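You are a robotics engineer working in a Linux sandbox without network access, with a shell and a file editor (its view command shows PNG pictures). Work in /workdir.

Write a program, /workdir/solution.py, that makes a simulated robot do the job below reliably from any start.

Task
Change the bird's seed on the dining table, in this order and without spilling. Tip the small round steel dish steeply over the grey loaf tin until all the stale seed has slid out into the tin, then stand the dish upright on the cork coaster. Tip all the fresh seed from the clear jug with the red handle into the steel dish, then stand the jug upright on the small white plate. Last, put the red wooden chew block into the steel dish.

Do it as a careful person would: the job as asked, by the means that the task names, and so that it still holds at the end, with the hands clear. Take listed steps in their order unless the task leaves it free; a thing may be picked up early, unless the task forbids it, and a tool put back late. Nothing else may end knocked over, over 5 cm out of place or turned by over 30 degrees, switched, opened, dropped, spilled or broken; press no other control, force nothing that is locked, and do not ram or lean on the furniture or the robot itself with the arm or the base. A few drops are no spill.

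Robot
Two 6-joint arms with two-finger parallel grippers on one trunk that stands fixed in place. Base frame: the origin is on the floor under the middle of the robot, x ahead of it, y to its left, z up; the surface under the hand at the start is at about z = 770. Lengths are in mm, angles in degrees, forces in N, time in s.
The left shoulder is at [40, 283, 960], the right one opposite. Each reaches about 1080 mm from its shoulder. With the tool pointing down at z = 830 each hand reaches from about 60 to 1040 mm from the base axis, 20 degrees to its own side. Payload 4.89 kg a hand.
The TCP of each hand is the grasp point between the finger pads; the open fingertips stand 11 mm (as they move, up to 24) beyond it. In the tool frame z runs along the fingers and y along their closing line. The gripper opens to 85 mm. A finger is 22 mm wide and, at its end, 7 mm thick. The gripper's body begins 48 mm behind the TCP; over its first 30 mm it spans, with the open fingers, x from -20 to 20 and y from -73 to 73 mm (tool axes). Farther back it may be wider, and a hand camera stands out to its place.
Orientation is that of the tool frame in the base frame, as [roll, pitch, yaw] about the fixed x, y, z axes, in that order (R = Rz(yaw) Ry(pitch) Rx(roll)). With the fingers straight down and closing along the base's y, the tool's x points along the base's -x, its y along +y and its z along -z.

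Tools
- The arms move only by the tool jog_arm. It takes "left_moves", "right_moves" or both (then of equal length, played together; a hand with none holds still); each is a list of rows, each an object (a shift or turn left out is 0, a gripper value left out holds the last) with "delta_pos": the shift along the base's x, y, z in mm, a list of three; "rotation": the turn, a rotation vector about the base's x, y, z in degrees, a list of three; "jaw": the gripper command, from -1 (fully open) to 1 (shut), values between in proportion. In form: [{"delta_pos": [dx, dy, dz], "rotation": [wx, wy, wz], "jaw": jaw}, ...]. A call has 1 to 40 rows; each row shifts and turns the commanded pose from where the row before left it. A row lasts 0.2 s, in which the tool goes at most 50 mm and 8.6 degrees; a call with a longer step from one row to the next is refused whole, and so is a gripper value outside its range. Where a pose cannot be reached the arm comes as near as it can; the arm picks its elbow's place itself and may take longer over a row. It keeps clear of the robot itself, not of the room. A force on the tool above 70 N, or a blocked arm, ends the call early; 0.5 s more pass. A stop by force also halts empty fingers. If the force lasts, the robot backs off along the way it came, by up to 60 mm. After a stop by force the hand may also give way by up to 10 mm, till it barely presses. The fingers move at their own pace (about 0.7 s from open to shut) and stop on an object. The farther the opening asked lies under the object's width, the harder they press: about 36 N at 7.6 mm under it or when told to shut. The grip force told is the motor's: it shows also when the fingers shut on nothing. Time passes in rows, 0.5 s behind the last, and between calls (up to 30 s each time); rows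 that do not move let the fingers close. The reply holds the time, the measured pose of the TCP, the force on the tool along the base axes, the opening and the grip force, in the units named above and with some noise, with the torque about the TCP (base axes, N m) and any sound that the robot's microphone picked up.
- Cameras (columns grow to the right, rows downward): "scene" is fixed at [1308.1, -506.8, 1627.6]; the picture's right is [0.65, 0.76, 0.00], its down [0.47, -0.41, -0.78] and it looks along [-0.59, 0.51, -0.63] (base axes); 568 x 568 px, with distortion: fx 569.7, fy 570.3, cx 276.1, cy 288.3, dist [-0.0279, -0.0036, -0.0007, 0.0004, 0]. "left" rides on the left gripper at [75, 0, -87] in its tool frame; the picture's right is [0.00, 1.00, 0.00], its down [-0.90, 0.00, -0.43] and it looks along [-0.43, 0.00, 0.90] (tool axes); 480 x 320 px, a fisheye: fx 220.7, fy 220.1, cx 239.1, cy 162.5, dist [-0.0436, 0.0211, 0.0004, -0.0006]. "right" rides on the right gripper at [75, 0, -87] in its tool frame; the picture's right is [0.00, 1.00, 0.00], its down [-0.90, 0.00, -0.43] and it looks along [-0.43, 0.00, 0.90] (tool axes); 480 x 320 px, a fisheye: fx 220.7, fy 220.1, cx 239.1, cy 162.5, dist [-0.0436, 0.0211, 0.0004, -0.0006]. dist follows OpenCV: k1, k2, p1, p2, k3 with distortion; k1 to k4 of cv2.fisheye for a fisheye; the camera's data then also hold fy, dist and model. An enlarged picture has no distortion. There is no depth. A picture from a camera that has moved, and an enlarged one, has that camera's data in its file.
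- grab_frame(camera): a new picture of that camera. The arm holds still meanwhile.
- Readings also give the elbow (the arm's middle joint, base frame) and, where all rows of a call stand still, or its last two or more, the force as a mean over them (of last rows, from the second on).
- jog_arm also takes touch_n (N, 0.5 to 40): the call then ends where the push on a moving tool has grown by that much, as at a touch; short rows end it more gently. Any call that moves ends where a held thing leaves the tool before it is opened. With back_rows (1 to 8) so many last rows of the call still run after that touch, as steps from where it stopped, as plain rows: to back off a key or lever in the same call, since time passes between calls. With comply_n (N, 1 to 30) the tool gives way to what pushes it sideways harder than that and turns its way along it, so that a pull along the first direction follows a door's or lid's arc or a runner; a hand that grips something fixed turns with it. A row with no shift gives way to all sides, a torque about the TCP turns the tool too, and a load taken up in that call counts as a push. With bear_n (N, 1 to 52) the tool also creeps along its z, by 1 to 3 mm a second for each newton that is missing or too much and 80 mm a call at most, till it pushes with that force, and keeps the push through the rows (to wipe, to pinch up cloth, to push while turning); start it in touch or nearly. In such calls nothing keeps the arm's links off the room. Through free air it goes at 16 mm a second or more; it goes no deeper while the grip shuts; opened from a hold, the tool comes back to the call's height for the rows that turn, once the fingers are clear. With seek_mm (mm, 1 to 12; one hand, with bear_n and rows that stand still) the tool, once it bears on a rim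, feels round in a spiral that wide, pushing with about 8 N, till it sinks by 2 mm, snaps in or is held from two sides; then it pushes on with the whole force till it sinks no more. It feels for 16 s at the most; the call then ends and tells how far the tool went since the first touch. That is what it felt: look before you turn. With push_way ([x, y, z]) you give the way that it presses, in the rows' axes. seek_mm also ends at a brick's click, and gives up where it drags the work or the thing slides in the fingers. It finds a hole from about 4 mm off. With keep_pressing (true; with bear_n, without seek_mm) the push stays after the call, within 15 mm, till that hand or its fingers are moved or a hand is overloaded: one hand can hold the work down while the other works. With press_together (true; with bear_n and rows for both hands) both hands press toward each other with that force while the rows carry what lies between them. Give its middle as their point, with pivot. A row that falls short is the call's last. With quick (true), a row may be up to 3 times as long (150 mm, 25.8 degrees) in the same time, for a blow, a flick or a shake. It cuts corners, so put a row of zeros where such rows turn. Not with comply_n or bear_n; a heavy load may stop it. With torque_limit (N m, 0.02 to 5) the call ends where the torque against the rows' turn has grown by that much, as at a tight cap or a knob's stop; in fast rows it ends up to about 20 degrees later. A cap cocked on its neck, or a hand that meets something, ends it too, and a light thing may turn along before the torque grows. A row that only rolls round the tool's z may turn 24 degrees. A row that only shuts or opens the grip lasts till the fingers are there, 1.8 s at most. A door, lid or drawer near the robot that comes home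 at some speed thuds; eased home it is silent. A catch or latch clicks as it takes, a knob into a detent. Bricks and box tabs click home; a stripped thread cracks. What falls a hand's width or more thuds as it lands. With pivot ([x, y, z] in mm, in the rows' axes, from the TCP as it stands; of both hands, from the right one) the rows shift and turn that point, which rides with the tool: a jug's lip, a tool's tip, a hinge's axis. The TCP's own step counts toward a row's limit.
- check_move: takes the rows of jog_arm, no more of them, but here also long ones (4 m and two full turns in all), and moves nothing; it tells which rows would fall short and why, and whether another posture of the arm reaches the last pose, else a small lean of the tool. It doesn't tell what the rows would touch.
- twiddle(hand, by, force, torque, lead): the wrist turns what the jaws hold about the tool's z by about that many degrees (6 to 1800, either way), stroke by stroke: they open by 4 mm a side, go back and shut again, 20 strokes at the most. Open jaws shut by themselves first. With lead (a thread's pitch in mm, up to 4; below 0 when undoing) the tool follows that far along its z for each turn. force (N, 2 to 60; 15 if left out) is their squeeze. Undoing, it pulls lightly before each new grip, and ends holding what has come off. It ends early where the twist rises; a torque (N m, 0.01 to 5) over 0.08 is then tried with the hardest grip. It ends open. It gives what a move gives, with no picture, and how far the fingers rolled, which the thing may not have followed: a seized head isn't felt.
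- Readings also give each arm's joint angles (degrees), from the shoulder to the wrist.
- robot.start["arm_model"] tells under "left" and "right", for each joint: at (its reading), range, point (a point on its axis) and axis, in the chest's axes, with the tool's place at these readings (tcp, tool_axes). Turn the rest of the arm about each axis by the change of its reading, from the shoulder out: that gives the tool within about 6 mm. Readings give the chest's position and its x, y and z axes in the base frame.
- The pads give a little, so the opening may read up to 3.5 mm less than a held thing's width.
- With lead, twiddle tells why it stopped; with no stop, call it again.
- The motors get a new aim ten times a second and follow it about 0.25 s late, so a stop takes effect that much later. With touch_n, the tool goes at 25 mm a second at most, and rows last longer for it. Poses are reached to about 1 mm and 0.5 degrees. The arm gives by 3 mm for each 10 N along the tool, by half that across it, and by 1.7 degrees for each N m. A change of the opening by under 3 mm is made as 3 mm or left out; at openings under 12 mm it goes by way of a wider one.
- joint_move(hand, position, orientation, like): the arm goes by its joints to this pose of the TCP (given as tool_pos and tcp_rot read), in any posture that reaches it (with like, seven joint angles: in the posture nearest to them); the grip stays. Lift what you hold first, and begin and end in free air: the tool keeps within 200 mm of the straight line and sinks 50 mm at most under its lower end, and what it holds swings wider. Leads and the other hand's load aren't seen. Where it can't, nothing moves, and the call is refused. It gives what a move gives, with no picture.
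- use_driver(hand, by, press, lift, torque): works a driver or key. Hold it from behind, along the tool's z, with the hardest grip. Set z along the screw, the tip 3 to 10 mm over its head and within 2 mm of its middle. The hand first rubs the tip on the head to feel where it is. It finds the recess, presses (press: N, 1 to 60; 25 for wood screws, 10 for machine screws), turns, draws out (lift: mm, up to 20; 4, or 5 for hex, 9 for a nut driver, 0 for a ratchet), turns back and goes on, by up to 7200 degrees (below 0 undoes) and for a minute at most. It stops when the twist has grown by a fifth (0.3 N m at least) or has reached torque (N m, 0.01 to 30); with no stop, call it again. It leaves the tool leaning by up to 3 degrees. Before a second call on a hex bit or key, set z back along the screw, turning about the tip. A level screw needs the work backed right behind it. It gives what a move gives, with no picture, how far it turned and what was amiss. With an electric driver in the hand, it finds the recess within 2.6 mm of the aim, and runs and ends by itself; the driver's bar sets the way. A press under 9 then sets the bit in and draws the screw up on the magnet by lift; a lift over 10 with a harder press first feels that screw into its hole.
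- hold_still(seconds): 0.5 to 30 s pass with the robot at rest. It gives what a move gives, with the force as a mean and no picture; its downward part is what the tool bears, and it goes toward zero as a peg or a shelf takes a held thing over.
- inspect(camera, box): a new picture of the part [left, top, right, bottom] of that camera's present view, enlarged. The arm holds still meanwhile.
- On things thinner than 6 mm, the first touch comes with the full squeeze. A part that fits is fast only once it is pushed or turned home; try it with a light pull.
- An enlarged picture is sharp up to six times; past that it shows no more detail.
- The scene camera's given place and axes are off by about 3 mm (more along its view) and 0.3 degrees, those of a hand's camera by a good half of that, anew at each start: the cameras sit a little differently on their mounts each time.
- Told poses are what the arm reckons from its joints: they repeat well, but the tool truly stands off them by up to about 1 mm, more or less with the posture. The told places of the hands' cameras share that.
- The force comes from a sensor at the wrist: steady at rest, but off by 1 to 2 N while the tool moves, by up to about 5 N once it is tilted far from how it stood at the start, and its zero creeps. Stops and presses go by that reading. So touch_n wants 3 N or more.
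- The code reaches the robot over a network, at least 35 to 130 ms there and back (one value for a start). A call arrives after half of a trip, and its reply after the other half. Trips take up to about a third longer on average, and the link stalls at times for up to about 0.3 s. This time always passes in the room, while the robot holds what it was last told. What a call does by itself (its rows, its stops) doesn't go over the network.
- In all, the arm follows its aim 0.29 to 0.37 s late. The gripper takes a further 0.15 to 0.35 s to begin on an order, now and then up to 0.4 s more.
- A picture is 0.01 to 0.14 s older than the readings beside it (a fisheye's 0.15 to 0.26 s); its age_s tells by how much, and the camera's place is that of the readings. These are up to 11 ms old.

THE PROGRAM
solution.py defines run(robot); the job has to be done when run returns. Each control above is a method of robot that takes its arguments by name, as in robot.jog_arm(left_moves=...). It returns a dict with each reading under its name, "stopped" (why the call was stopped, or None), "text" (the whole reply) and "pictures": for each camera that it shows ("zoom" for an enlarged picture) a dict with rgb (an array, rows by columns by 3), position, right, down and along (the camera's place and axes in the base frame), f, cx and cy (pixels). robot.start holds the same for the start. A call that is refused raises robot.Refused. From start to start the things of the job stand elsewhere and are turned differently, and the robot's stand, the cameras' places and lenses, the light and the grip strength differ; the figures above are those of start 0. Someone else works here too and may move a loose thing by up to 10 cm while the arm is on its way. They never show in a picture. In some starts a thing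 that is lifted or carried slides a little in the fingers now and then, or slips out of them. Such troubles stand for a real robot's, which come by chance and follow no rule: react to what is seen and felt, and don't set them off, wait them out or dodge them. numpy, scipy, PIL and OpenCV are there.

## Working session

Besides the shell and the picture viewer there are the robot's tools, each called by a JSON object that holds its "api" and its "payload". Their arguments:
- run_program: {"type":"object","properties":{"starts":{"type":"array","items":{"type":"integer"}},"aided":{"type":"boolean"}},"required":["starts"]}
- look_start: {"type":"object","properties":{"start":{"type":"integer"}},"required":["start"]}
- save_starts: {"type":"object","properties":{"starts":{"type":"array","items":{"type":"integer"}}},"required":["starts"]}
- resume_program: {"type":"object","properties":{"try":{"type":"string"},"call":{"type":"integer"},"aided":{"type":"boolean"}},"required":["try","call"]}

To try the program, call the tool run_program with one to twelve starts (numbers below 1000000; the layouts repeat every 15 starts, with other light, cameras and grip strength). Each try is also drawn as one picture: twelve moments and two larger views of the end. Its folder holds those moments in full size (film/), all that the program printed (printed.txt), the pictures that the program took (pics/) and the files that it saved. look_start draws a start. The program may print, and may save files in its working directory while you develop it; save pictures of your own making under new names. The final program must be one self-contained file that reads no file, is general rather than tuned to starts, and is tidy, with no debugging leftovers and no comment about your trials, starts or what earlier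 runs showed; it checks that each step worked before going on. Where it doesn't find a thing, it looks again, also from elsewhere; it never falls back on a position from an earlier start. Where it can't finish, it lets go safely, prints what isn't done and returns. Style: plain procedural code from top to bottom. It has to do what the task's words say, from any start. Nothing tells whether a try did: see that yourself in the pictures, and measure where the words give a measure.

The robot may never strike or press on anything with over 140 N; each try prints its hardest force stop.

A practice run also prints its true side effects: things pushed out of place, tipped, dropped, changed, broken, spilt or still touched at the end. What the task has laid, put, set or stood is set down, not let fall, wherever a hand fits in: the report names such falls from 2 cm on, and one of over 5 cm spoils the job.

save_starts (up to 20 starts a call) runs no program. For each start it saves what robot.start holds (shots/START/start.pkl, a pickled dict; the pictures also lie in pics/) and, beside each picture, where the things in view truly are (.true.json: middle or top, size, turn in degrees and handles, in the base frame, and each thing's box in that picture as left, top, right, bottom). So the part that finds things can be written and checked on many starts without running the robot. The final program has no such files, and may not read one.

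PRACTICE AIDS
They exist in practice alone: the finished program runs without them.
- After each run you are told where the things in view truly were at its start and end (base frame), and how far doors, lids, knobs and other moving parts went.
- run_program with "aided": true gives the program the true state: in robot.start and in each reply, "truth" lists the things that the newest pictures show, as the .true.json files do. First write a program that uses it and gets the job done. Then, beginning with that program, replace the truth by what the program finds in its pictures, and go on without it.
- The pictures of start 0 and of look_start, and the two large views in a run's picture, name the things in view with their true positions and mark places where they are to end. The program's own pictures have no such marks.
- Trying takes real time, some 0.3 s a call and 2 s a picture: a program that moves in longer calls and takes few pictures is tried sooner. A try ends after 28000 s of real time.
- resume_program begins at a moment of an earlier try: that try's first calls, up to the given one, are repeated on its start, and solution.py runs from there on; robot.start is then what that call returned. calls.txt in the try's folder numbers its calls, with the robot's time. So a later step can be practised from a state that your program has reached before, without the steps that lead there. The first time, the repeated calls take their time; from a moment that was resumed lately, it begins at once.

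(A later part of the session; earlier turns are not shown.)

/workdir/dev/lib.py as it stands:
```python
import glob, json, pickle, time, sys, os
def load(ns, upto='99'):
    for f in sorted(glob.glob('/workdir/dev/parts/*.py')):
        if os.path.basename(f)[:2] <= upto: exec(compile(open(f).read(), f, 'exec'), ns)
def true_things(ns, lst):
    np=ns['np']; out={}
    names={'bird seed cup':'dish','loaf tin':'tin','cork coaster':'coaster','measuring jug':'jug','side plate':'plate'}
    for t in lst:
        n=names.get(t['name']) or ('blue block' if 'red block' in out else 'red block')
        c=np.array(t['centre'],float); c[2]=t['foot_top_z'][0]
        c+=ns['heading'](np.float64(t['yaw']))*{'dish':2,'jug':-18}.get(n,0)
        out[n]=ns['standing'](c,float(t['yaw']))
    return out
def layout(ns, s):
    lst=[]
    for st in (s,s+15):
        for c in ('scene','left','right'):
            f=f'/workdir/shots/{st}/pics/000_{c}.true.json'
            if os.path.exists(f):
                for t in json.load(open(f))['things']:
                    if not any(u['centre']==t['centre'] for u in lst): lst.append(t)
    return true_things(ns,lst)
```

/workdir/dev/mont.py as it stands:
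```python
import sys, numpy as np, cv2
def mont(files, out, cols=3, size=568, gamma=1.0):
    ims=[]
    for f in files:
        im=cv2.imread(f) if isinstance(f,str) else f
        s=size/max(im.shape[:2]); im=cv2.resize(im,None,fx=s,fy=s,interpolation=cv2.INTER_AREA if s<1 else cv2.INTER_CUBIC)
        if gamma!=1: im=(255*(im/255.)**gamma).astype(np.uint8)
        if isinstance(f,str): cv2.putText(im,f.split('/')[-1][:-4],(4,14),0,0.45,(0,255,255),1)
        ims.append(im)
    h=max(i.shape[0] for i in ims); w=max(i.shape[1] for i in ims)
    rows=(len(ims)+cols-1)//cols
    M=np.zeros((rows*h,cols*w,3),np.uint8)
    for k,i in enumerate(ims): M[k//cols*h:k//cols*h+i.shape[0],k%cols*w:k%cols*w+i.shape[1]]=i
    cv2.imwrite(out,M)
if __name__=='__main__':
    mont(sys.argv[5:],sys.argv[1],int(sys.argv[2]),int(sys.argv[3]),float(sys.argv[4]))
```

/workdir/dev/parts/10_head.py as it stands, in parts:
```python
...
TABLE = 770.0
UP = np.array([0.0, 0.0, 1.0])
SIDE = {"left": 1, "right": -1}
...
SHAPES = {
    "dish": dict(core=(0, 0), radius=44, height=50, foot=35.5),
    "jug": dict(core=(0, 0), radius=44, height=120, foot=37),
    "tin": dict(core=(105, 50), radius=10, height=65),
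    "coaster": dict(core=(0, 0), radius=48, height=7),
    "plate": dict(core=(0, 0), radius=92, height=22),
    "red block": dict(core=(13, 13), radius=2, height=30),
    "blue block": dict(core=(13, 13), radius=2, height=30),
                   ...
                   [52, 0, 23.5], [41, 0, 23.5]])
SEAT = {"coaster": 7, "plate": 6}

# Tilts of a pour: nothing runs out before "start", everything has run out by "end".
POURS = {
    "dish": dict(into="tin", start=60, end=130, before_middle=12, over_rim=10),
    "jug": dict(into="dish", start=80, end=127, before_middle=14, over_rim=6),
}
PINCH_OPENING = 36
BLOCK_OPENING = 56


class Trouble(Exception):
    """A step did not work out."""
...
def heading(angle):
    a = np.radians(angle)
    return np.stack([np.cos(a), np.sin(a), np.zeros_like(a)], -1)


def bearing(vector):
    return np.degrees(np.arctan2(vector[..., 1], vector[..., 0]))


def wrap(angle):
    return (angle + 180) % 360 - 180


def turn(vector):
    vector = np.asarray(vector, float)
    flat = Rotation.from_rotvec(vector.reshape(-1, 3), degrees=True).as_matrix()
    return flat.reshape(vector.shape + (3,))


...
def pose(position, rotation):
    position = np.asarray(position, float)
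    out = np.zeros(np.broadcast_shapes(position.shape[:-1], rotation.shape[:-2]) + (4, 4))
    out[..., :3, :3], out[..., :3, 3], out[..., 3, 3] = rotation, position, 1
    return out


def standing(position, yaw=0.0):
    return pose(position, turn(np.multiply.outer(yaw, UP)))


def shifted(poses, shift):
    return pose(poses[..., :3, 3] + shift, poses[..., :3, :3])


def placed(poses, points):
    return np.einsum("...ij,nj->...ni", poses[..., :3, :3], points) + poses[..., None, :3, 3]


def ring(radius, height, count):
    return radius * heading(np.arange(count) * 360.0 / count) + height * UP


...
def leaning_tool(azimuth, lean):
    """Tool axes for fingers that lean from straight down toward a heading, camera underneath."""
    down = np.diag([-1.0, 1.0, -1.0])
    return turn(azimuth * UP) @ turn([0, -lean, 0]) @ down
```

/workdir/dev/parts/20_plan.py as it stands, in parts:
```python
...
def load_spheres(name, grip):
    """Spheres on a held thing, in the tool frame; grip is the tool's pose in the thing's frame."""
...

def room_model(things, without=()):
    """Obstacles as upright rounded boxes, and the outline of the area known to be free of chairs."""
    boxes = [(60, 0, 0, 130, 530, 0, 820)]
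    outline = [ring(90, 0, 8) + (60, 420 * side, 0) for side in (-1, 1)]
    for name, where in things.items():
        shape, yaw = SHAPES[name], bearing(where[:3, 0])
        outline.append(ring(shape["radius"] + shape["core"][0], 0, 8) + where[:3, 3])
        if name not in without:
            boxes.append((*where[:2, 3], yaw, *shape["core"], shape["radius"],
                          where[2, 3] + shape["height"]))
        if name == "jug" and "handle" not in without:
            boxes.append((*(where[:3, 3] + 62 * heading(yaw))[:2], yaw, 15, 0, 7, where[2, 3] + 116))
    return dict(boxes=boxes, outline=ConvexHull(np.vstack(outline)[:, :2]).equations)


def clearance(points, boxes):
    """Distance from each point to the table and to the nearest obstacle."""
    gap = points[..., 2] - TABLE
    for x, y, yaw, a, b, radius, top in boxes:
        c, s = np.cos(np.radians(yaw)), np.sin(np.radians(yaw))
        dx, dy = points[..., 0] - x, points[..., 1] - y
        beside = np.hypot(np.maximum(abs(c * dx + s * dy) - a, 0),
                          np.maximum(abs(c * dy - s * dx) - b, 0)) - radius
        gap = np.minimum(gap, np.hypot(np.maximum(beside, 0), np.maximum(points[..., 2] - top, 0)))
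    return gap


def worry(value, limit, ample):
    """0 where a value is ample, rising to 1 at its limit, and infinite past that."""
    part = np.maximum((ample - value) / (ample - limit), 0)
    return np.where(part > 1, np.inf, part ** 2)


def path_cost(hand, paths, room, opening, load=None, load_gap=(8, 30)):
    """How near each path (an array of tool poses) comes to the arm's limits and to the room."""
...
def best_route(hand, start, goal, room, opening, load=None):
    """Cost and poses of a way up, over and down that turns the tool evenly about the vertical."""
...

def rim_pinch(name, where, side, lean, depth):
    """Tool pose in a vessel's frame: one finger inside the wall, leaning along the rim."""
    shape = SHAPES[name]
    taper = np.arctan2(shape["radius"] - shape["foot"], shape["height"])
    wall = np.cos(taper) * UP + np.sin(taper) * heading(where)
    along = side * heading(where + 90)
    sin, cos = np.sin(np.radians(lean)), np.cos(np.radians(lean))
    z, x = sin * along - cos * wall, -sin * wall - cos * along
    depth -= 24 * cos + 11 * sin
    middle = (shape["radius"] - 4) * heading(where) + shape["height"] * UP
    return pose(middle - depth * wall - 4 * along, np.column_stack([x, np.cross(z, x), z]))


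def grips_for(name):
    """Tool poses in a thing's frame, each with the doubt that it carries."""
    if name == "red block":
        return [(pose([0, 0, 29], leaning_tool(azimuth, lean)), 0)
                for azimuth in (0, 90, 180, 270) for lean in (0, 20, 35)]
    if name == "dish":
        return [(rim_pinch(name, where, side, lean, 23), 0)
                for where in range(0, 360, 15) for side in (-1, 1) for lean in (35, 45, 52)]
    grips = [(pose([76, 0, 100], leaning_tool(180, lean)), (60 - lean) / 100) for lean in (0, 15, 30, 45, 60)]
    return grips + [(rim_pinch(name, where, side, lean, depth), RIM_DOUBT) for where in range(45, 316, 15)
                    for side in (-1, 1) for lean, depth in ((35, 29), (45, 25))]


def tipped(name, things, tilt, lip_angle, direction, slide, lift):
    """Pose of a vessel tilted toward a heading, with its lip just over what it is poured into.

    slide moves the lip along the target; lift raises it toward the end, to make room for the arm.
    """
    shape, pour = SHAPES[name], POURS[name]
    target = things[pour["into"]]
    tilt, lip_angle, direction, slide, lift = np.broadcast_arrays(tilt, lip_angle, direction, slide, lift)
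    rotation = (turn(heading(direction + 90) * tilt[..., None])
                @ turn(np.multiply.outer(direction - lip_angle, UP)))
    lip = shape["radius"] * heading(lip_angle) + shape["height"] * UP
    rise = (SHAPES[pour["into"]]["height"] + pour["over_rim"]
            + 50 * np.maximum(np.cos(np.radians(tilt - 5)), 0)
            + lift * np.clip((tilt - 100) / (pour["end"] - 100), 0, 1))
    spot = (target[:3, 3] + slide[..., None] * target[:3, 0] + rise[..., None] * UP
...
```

```bash
cd /workdir && python3 - <<'E'
p=open('dev/parts/20_plan.py').read()
head=p[:p.index('def rim_pinch')]
head=head.replace('''def room_model(things, without=()):
    """Obstacles as upright rounded boxes, and the outline of the area known to be free of chairs."""
    boxes = [(60, 0, 0, 130, 530, 0, 820)]
    outline = [ring(90, 0, 8) + (60, 420 * side, 0) for side in (-1, 1)]
    for name, where in things.items():
        shape, yaw = SHAPES[name], bearing(where[:3, 0])
        outline.append(ring(shape["radius"] + shape["core"][0], 0, 8) + where[:3, 3])
        if name not in without:
            boxes.append((*where[:2, 3], yaw, *shape["core"], shape["radius"],
                          where[2, 3] + shape["height"]))
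        if name == "jug" and "handle" not in without:
            boxes.append((*(where[:3, 3] + 62 * heading(yaw))[:2], yaw, 15, 0, 7, where[2, 3] + 116))
    return dict(boxes=boxes, outline=ConvexHull(np.vstack(outline)[:, :2]).equations)
''','''def room_model(things, without=()):
    """Obstacles as upright rounded boxes, and the outline of the area taken to be free of chairs."""
    boxes = [(0, 0, 0, 3000, 3000, 0, TABLE), (60, 0, 0, 130, 530, 0, 820)]
    outline = [ring(90, 0, 8) + (60, 420 * side, 0) for side in (-1, 1)]
    for name, where in things.items():
        shape, yaw = SHAPES[name], bearing(where[:3, 0])
        outline.append(ring(shape["radius"] + shape["core"][0], 0, 8) + where[:3, 3])
        if name in without:
            continue
        boxes.append((*where[:2, 3], yaw, *shape["core"], shape["radius"], where[2, 3] + shape["height"]))
        if name == "jug":
            boxes.append((*(where[:3, 3] + 62 * heading(yaw))[:2], yaw, 15, 0, 7, where[2, 3] + 116))
    return dict(boxes=boxes, outline=ConvexHull(np.vstack(outline)[:, :2]).equations)
''').replace('''    """Distance from each point to the table and to the nearest obstacle."""
    gap = points[..., 2] - TABLE
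''','''    """Distance from each point to the nearest obstacle."""
    gap = np.inf
''')
tail='''def rim_pinch(name, where, side, lean, depth):
    """Tool pose in a vessel's frame: one finger inside the wall, leaning along the rim."""
    shape = SHAPES[name]
    taper = np.arctan2(shape["radius"] - shape["foot"], shape["height"])
    wall = np.cos(taper) * UP + np.sin(taper) * heading(where)
    along = side * heading(where + 90)
    sin, cos = np.sin(np.radians(lean)), np.cos(np.radians(lean))
    z, x = sin * along - cos * wall, -sin * wall - cos * along
    middle = (shape["radius"] - 4) * heading(where) + shape["height"] * UP
    tcp = middle - (depth - 24 * cos - 11 * sin) * wall - 4 * along
    return pose(tcp, np.column_stack([x, np.cross(z, x), z]))


def grips_for(name):
    """Tool poses in a thing's frame, each with a cost for how little it is to be trusted."""
    if name == "red block":
        return [(pose([0, 0, 29], leaning_tool(0, lean)), 0) for lean in (0, 20, 35)]
    if name == "dish":
        return [(rim_pinch(name, 0, side, lean, 23), 0) for side in (-1, 1) for lean in (35, 45, 52)]
    by_handle = [(pose([76, 0, 100], leaning_tool(180, lean)), 0) for lean in (30, 45, 60, 70)]
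    from_above = [(pose([70, 0, 106], leaning_tool(azimuth, 0)), 0.3) for azimuth in (0, 180)]
    by_rim = [(rim_pinch(name, where, side, 35, 29), 3) for where in (90, 180, 270) for side in (-1, 1)]
    return by_handle + from_above + by_rim


def tipped(name, things, tilt, lip_angle, direction, slide, lift):
    """Pose of a vessel tilted toward a heading, with its lip just over what it is poured into.

    slide moves the lip along the target; lift raises it toward the end, to make room for the arm.
    """
    shape, pour = SHAPES[name], POURS[name]
    target = things[pour["into"]]
    tilt, lip_angle, direction, slide, lift = np.broadcast_arrays(tilt, lip_angle, direction, slide, lift)
    rotation = (turn(heading(direction + 90) * tilt[..., None])
                @ turn(np.multiply.outer(direction - lip_angle, UP)))
    lip = shape["radius"] * heading(lip_angle) + shape["height"] * UP
    rise = (SHAPES[pour["into"]]["height"] + pour["over_rim"]
            + 50 * np.maximum(np.cos(np.radians(tilt - 5)), 0)
            + lift * np.clip((tilt - 100) / (pour["end"] - 100), 0, 1))
    spot = (target[:3, 3] + slide[..., None] * target[:3, 0] + rise[..., None] * UP
            - pour["before_middle"] * heading(direction))
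    return pose(spot - np.einsum("...ij,...j->...i", rotation, lip), rotation)


def pour_options(hand, name, grip, things):
    """Feasible pours as (cost, first tool pose, settings for tipped), the best first."""
    pour = POURS[name]
    held_at = bearing(grip[:3, 3])
    lips = [lip for lip in held_at + np.arange(90, 271, 15) if name == "dish" or abs(wrap(lip)) >= 75]
    slides, lifts = ((0, -45, 45), (0, 30, 60)) if pour["into"] == "tin" else ((0,), (0,))
    settings = np.array(list(itertools.product(lips, range(0, 360, 12), slides, lifts)), float)
    lip, _, slide, lift = settings.T
    paths = tipped(name, things, np.linspace(pour["start"], pour["end"], 5), *settings.T[..., None]) @ grip
    costs = path_cost(hand, paths, room_model(things, [name]), 10, load_spheres(name, grip), (2, 4))
    costs += abs(slide) / 300 + lift / 100 + worry(abs(wrap(lip - held_at)), 60, 120)
    return [(costs[i], paths[i, 0], settings[i]) for i in np.argsort(costs)[:8] if np.isfinite(costs[i])]


def access_cost(hand, name, grip, things, places):
    """Cost of coming straight down to a grip on a thing that stands at each of these poses."""
    tools = places @ grip
    paths = np.stack([shifted(tools, HOVER * UP), tools], 1)
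    without = [name, "dish"] if name == "red block" and places[0, 2, 3] > TABLE + 10 else [name]
    return path_cost(hand, paths, room_model(things, without), SHAPES[name]["opening"])


def place_options(hand, name, grip, things, places):
    """Feasible ways to set a held thing down, as (cost, tool pose above, the thing's pose)."""
    costs = access_cost(hand, name, grip, things, places)
    return [(costs[i], shifted(places[i] @ grip, HOVER * UP), places[i])
            for i in np.argsort(costs)[:8] if np.isfinite(costs[i])]


def final_places(name, things):
    seat, rise = SEATS[name]
    return standing(things[seat][:3, 3] + rise * UP, np.arange(0, 360, 12.0))


def with_route(hand, name, grip, things, start, options):
    """The option that is cheapest together with the way to it: (cost, route, option)."""
    room = room_model(things, [name])
    best = (np.inf, None, None)
    for option in options:
        if option[0] < best[0]:
            cost, route = best_route(hand, start, option[1], room, 10, load_spheres(name, grip))
            if cost + option[0] < best[0]:
                best = (cost + option[0], route, option)
    return best


def like_poses(name, where):
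    """The poses in which a thing fills the same space."""
    return where @ standing([0, 0, 0], np.arange(0.0, 360, SHAPES[name]["symmetry"]))


def grip_plans(name, things, places, pour):
    """Each hand and grip that can do the pour (if any) and the setting down, with their options."""
    plans = []
    for hand, (grip, doubt) in itertools.product(SIDE, grips_for(name)):
        stages = [place_options(hand, name, grip, things, places)]
        if pour and stages[0]:
            stages.insert(0, pour_options(hand, name, grip, things))
        if all(stages):
            plans.append((doubt, hand, grip, stages))
    return plans


def best_pick(name, things, plans):
    """The cheapest of the plans from where the thing stands: (cost, hand, grip, the thing's pose)."""
    poses, ranked = like_poses(name, things[name]), []
    for doubt, hand, grip, stages in plans:
        later = sum(options[0][0] for options in stages)
        for cost, where in zip(doubt + access_cost(hand, name, grip, things, poses), poses):
            ranked.append((cost + later, cost, hand, grip, stages, where))
    best = (np.inf, None, None, None)
    for least, cost, hand, grip, stages, where in sorted(ranked, key=lambda entry: entry[0])[:20]:
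        if least + 0.3 >= best[0]:
            break
        start = shifted(where @ grip, LIFT * UP)
        for options in stages:
            more, _, option = with_route(hand, name, grip, things, start, options)
            cost += more
            if option is None:
                break
            start = option[1]
        if cost < best[0]:
            best = (cost, hand, grip, where)
    return best


def free_places(name, things):
    """Poses on the table, between the things that stand on it and well clear of them."""
    middles = np.array([where[:2, 3] for where in things.values()])
    hull = ConvexHull(middles).equations
    grid = np.array(list(itertools.product(*map(np.arange, middles.min(0), middles.max(0), (60, 60)))))
    spots = np.vstack([things[name][:2, 3], grid[(grid @ hull[:, :2].T + hull[:, 2]).max(1) < 0]])
    places = np.concatenate([standing([*spot, TABLE], np.arange(0, 360, 30.0)) for spot in spots])
    outline = ring(SHAPES[name]["radius"], 0, 12)
    if name == "jug":
        outline = np.vstack([outline, [84, 0, 0]])
    gaps = clearance(placed(places, outline), room_model(things, [name])["boxes"][1:])
    return places[gaps.min(1) > 30]


def plan_carry(name, things, pour):
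    """How to take a thing: (hand, grip, the thing's pose, a place for a change of grip or None)."""
    plans = grip_plans(name, things, final_places(name, things), pour)
    least, *best = *best_pick(name, things, plans), None
    if least > AWKWARD and plans:
        places = free_places(name, things)
        onward = np.min([doubt + access_cost(hand, name, grip, things, places)
                         + sum(options[0][0] for options in stages)
                         for doubt, hand, grip, stages in plans], 0)
        there = np.min([doubt + access_cost(hand, name, grip, things, places)
                        + access_cost(hand, name, grip, things, like_poses(name, things[name])).min()
                        for hand, (grip, doubt) in itertools.product(SIDE, grips_for(name))], 0)
        for place in places[np.argsort(onward + there)[:6]]:
            first, *pick = best_pick(name, things, grip_plans(name, things, place[None], False))
            cost = first + best_pick(name, {**things, name: place}, plans)[0] + REGRIP
            if cost < least:
                least, best = cost, [*pick, place]
    if not np.isfinite(least):
        raise Trouble(f"neither hand can do what is needed with the {name}")
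    return best
'''
open('dev/parts/20_plan.py','w').write(head+tail)
h=open('dev/parts/10_head.py').read()
h=h.replace('''radius=44, height=50, foot=35.5),''','''radius=44, height=50, foot=35.5, symmetry=15, opening=36),''').replace('''radius=44, height=120, foot=37),''','''radius=44, height=120, foot=37, symmetry=360, opening=40),''').replace('''"red block": dict(core=(13, 13), radius=2, height=30),''','''"red block": dict(core=(13, 13), radius=2, height=30, symmetry=90, opening=56),''')
h=h.replace('''SEAT = {"coaster": 7, "plate": 6}
''','''# What each thing ends on, and how high above that thing's foot.
SEATS = {"dish": ("coaster", 7), "jug": ("plate", 6), "red block": ("dish", 22)}
''').replace('''PINCH_OPENING = 36
BLOCK_OPENING = 56
''','''HOVER = 70
LIFT = 30
AWKWARD = 2.5
REGRIP = 0.5
''')
open('dev/parts/10_head.py','w').write(h)
E
cat > dev/t5.py <<'E'
import sys; sys.path.insert(0,'dev')
from lib import *
load(globals(),'20')
np.set_printoptions(precision=0,suppress=True)
LAY=range(15)
if len(sys.argv)>1: exec(sys.argv[1])
for s in LAY:
    th=layout(globals(),s)
    for name in ('dish','jug','red block'):
        for k in range(3):
            t0=time.time(); pour=name in POURS
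            try: hand,G,where,place=plan_carry(name,th,pour)
            except Trouble as e: print(s,name,e); break
            dt=time.time()-t0
            T=where@G
            c=best_pick(name,th,grip_plans(name,th,final_places(name,th),pour))[0]
            print(s,name,hand,f"direct {c:.2f} lean {np.degrees(np.arccos(-T[2,2])):.0f} az {bearing(T[:3,2]):.0f} tcp {G[:3,3]}", '' if place is None else f'RELAY {place[:2,3]} {bearing(place[:3,0]):.0f}', f'{dt:.1f}s')
            if place is None: break
            th[name]=place
        th[name]=standing(final_places(name,th)[0][:3,3],180.)
E
time python3 dev/t5.py
```

```text
0 dish left direct 1.18 lean 53 az -36 tcp [40.  4. 50.]  3.6s
0 jug right direct inf lean 0 az 0 tcp [ 70.   0. 106.] RELAY [ 555. -127.] 120 1.9s
0 jug left direct 0.52 lean 60 az -60 tcp [ 76.   0. 100.]  0.4s
0 red block left direct 0.68 lean 0 az 0 tcp [ 0.  0. 29.]  0.1s
1 dish left direct 4.51 lean 53 az 90 tcp [40. -4. 50.]  12.0s
1 jug left direct inf lean 30 az -100 tcp [ 76.   0. 100.] RELAY [807. -57.] 180 1.4s
1 jug right direct 1.61 lean 60 az -0 tcp [ 76.   0. 100.]  0.2s
1 red block right direct 3.27 lean 35 az 18 tcp [ 0.  0. 29.]  0.7s
2 dish left direct 1.08 lean 53 az 160 tcp [40. -4. 50.]  2.4s
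2 jug left direct 3.85 lean 0 az 0 tcp [ 70.   0. 106.] RELAY [530. 490.] 120 1.4s
2 jug left direct 0.45 lean 60 az -60 tcp [ 76.   0. 100.]  0.3s
2 red block left direct 0.69 lean 35 az 103 tcp [ 0.  0. 29.]  0.1s
3 dish left direct 2.05 lean 53 az 6 tcp [40. -4. 50.]  1.8s
3 jug right direct 1.72 lean 60 az 54 tcp [ 76.   0. 100.]  1.0s
3 red block right direct 0.87 lean 35 az -119 tcp [ 0.  0. 29.]  0.1s
4 dish left direct 1.07 lean 53 az -130 tcp [40.  4. 50.]  3.2s
4 jug left direct 0.79 lean 60 az 0 tcp [ 76.   0. 100.]  0.5s
4 red block left direct 0.57 lean 0 az 0 tcp [ 0.  0. 29.]  0.1s
5 dish left direct 1.50 lean 53 az -112 tcp [40.  4. 50.]  2.2s
5 jug left direct 0.71 lean 60 az -139 tcp [ 76.   0. 100.]  0.3s
5 red block left direct 0.84 lean 35 az -116 tcp [ 0.  0. 29.]  0.0s
6 dish left direct 1.14 lean 53 az -121 tcp [40.  4. 50.]  3.1s
6 jug left direct 0.67 lean 60 az 0 tcp [ 76.   0. 100.]  0.5s
6 red block left direct 0.70 lean 35 az -138 tcp [ 0.  0. 29.]  0.1s
7 dish left direct 1.90 lean 53 az -106 tcp [40.  4. 50.]  1.8s
7 jug right direct 1.34 lean 60 az 43 tcp [ 76.   0. 100.]  0.4s
7 red block right direct 1.05 lean 35 az -86 tcp [ 0.  0. 29.]  0.1s
8 dish left direct 1.56 lean 53 az -56 tcp [40.  4. 50.]  2.7s
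8 jug left direct 0.73 lean 60 az 0 tcp [ 76.   0. 100.]  0.3s
8 red block left direct 0.92 lean 35 az 11 tcp [ 0.  0. 29.]  0.0s
9 dish left direct 1.08 lean 53 az -148 tcp [40.  4. 50.]  3.3s
9 jug left direct 0.59 lean 60 az -49 tcp [ 76.   0. 100.]  0.4s
9 red block left direct 0.63 lean 35 az -22 tcp [ 0.  0. 29.]  0.1s
10 dish left direct 1.64 lean 53 az -109 tcp [40.  4. 50.]  2.6s
10 jug right direct 1.56 lean 60 az 32 tcp [ 76.   0. 100.]  0.4s
10 red block left direct 0.84 lean 35 az 81 tcp [ 0.  0. 29.]  0.0s
11 dish left direct 1.59 lean 53 az 3 tcp [40.  4. 50.]  3.3s
11 jug left direct 4.01 lean 60 az -101 tcp [ 76.   0. 100.]  2.5s
11 red block left direct 0.64 lean 0 az 0 tcp [ 0.  0. 29.]  0.1s
12 dish left direct 1.54 lean 53 az 111 tcp [40. -4. 50.]  2.9s
12 jug left direct 0.54 lean 60 az 0 tcp [ 76.   0. 100.]  0.4s
12 red block left direct 0.65 lean 35 az -74 tcp [ 0.  0. 29.]  0.1s
13 dish left direct 1.87 lean 53 az 22 tcp [40. -4. 50.]  2.1s
13 jug left direct 0.53 lean 60 az 12 tcp [ 76.   0. 100.]  0.4s
13 red block left direct 0.64 lean 35 az -44 tcp [ 0.  0. 29.]  0.1s
14 dish left direct 1.76 lean 53 az 98 tcp [40. -4. 50.]  2.3s
14 jug right direct inf lean 0 az 0 tcp [ 70.   0. 106.] RELAY [637. -57.] 120 1.4s
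14 jug left direct 0.49 lean 60 az -60 tcp [ 76.   0. 100.]  0.3s
14 red block right direct 0.69 lean 35 az -69 tcp [ 0.  0. 29.]  0.0s
real	1m53.185s
user	1m53.015s
sys	0m0.280s
```

```bash
cd /workdir && ls runs/008_start2 runs/008_start2/pics | head -40; python3 dev/mont.py pics/m.png 4 480 0.8 $(ls runs/008_start2/pics/*left.png | tail -4) $(ls runs/007_start17/pics/*left.png | sed -n '2,5p;12,15p')
```

```text
runs/008_start2:
calls.txt
film
film.png
pics
printed.txt
solution.py

runs/008_start2/pics:
000_left.json
000_left.png
000_right.json
000_right.png
000_scene.json
000_scene.png
008_zoom.json
008_zoom.png
010_zoom.json
010_zoom.png
011_left.json
011_left.png
015_zoom.json
015_zoom.png
016_left.json
016_left.png
019_zoom.json
019_zoom.png
025_zoom.json
025_zoom.png
031_zoom.json
031_zoom.png
033_zoom.json
033_zoom.png
034_left.json
034_left.png
038_zoom.json
038_zoom.png
039_left.json
039_left.png
041_zoom.json
```

View /workdir/pics/m.png

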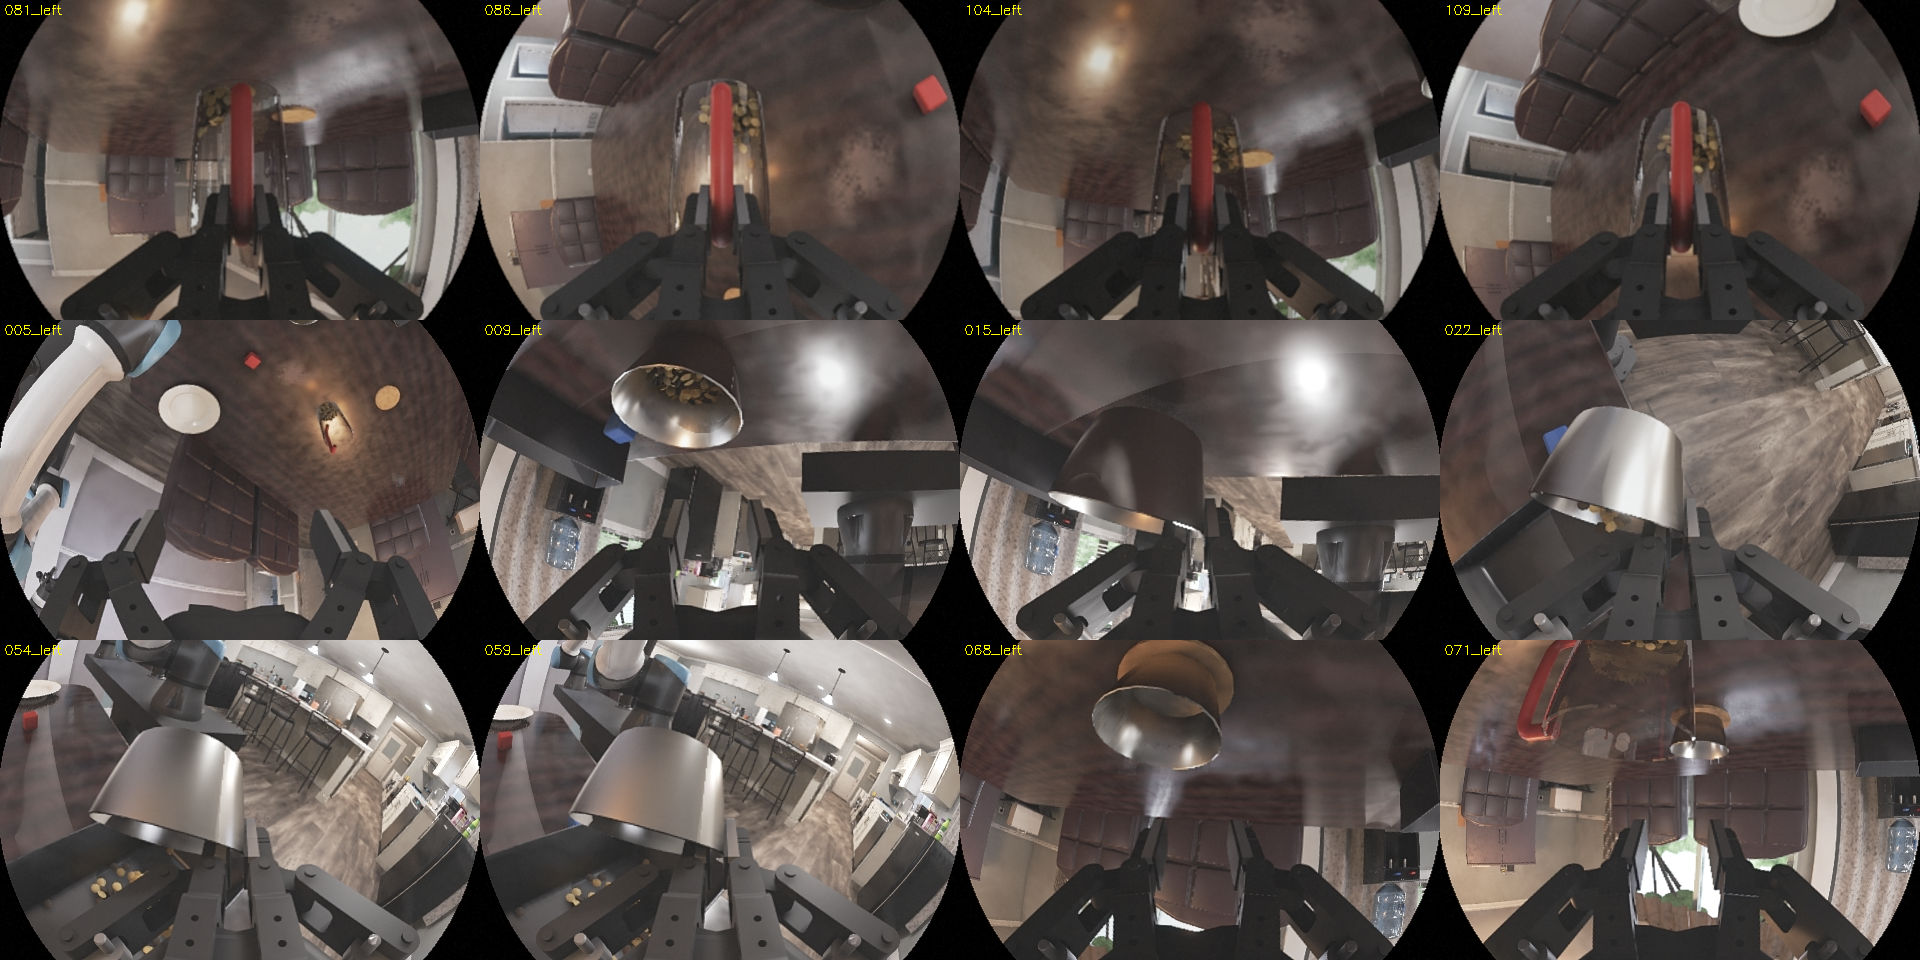

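```bash
cd /workdir && python3 - <<'E'
p=open('dev/parts/20_plan.py').read()
p=p[:p.index('def plan_carry')]+'''def plan_carry(name, things, pour):
    """How to take a thing on: (hand, grip, the thing's pose, whether to pour, a stop or None).

    Where one grip serves badly for all of it, the thing makes a stop on the table for a new grip.
    """
    finals = final_places(name, things)
    least, *best = *best_pick(name, things, grip_plans(name, things, finals, pour)), pour, None
    for now, later in sorted({(False, pour), (pour, False)}):
        if least < AWKWARD:
            break
        stops, here = free_places(name, things), like_poses(name, things[name])
        firsts, seconds = grip_plans(name, things, stops, now), grip_plans(name, things, finals, later)
        if not firsts or not seconds:
            continue
        there = np.min([doubt + access_cost(hand, name, grip, things, stops)
                        + access_cost(hand, name, grip, things, here).min() + now * stages[0][0][0]
                        for doubt, hand, grip, stages in firsts], 0)
        onward = np.min([doubt + access_cost(hand, name, grip, things, stops)
                         + sum(options[0][0] for options in stages)
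                         for doubt, hand, grip, stages in seconds], 0)
        for stop in stops[np.argsort(there + onward)[:5]]:
            plans = [(doubt, hand, grip, stages[:-1] + [place_options(hand, name, grip, things, stop[None])])
                     for doubt, hand, grip, stages in firsts]
            cost, *pick = best_pick(name, things, [plan for plan in plans if plan[3][-1]])
            cost += REGRIP + best_pick(name, {**things, name: stop}, seconds)[0]
            if cost < least:
                least, best = cost, [*pick, now, stop]
    if not np.isfinite(least):
        raise Trouble(f"neither hand can do what is needed with the {name}")
    return best
'''
open('dev/parts/20_plan.py','w').write(p)
t=open('dev/t5.py').read()
t=t.replace("        for k in range(3):\n            t0=time.time(); pour=name in POURS\n","        pour=name in POURS\n        for k in range(3):\n            t0=time.time()\n").replace("hand,G,where,place=","hand,G,where,now,place=").replace("th[name]=place","th[name]=place; pour=pour and not now").replace("f'RELAY","f'pour {now} RELAY")
open('dev/t5.py','w').write(t)
E
time python3 dev/t5.py "LAY=(0,1,2,11,14)"; python3 - <<'E'
import pickle,numpy as np
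from scipy.spatial.transform import Rotation as R
for s in (0,1,2,7):
    d=pickle.load(open(f'/workdir/shots/{s}/start.pkl','rb'))
    for h in ('left','right'):
        p=d['pictures'][h]; Rt=R.from_euler('xyz',d[h+'_tcp_rot'],degrees=True).as_matrix()
        print(s,h,np.round(Rt.T@(np.array(p['position'])-d[h+'_tool_pos']),1),np.round(Rt.T@p['along'],3),p['f'],p['cx'],p['cy'],p['dist'],type(p['position']),p['rgb'].shape)
print(d.keys(), p.keys())
E
```

```text
0 dish left direct 1.18 lean 53 az -36 tcp [40.  4. 50.]  3.8s
0 jug right direct inf lean 0 az 0 tcp [ 70.   0. 106.] pour False RELAY [ 555. -127.] 120 2.0s
0 jug left direct 0.52 lean 60 az -60 tcp [ 76.   0. 100.]  0.4s
0 red block left direct 0.68 lean 0 az 0 tcp [ 0.  0. 29.]  0.1s
1 dish left direct 4.51 lean 53 az -149 tcp [40.  4. 50.] pour True RELAY [645. -19.] 30 26.1s
1 dish right direct 1.93 lean 36 az 47 tcp [40.  4. 53.]  1.1s
1 jug left direct inf lean 30 az -100 tcp [ 76.   0. 100.] pour False RELAY [645. -19.] -150 1.4s
1 jug right direct 1.56 lean 60 az 30 tcp [ 76.   0. 100.]  0.3s
1 red block right direct 3.27 lean 35 az 18 tcp [ 0.  0. 29.]  0.7s
2 dish left direct 1.08 lean 53 az 160 tcp [40. -4. 50.]  2.5s
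2 jug left direct 3.85 lean 0 az 0 tcp [ 70.   0. 106.] pour False RELAY [530. 490.] 120 1.6s
2 jug left direct 0.45 lean 60 az -60 tcp [ 76.   0. 100.]  0.3s
2 red block left direct 0.69 lean 35 az 103 tcp [ 0.  0. 29.]  0.1s
11 dish left direct 1.59 lean 53 az 3 tcp [40.  4. 50.]  3.6s
11 jug left direct 4.01 lean 60 az -101 tcp [ 76.   0. 100.]  4.3s
11 red block left direct 0.64 lean 0 az 0 tcp [ 0.  0. 29.]  0.1s
14 dish left direct 1.76 lean 53 az 98 tcp [40. -4. 50.]  2.4s
14 jug right direct inf lean 0 az 0 tcp [ 70.   0. 106.] pour False RELAY [637. -57.] 120 1.5s
14 jug left direct 0.49 lean 60 az -60 tcp [ 76.   0. 100.]  0.3s
14 red block right direct 0.69 lean 35 az -69 tcp [ 0.  0. 29.]  0.0s
0 left [ 75.7   1.2 -86.8] [-0.431 -0.001  0.902] 220.7 239.1 162.5 [-0.0436  0.0211  0.0004 -0.0006] <class 'numpy.ndarray'> (320, 480, 3)
0 right [ 75.8   0.2 -87.2] [-0.432 -0.001  0.902] 220.7 239.1 162.5 [-0.0436  0.0211  0.0004 -0.0006] <class 'numpy.ndarray'> (320, 480, 3)
1 left [ 76.6  -0.4 -87.1] [-0.43   0.     0.902] 220.7 239.1 162.5 [-0.0436  0.0211  0.0004 -0.0006] <class 'numpy.ndarray'> (320, 480, 3)
1 right [ 75.2  -0.7 -87. ] [-0.431 -0.     0.902] 220.7 239.1 162.5 [-0.0436  0.0211  0.0004 -0.0006] <class 'numpy.ndarray'> (320, 480, 3)
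2 left [ 73.9   1.1 -87. ] [-0.433 -0.001  0.902] 220.7 239.1 162.5 [-0.0436  0.0211  0.0004 -0.0006] <class 'numpy.ndarray'> (320, 480, 3)
2 right [ 74.7   0.7 -87.3] [-0.432 -0.001  0.902] 220.7 239.1 162.5 [-0.0436  0.0211  0.0004 -0.0006] <class 'numpy.ndarray'> (320, 480, 3)
7 left [ 75.2  -1.6 -87. ] [-0.433  0.     0.902] 220.7 239.1 162.5 [-0.0436  0.0211  0.0004 -0.0006] <class 'numpy.ndarray'> (320, 480, 3)
7 right [ 74.7  -0.6 -87. ] [-0.433 -0.001  0.902] 220.7 239.1 162.5 [-0.0436  0.0211  0.0004 -0.0006] <class 'numpy.ndarray'> (320, 480, 3)
dict_keys(['stopped', 'text', 'time_s', 'left_tool_pos', 'left_tcp_rot', 'left_wrist_force', 'left_wrist_torque', 'left_grip_width', 'left_grip_force', 'left_joint angles', 'left_elbow', 'right_tool_pos', 'right_tcp_rot', 'right_wrist_force', 'right_wrist_torque', 'right_grip_width', 'right_grip_force', 'right_joint angles', 'right_elbow', 'chest position', 'chest axes', 'pictures', 'arm_model']) dict_keys(['position', 'right', 'down', 'along', 'f', 'cx', 'cy', 'fy', 'dist', 'model', 'age_s', 'rgb'])
real	1m11.445s
user	1m11.178s
sys	0m0.384s
```

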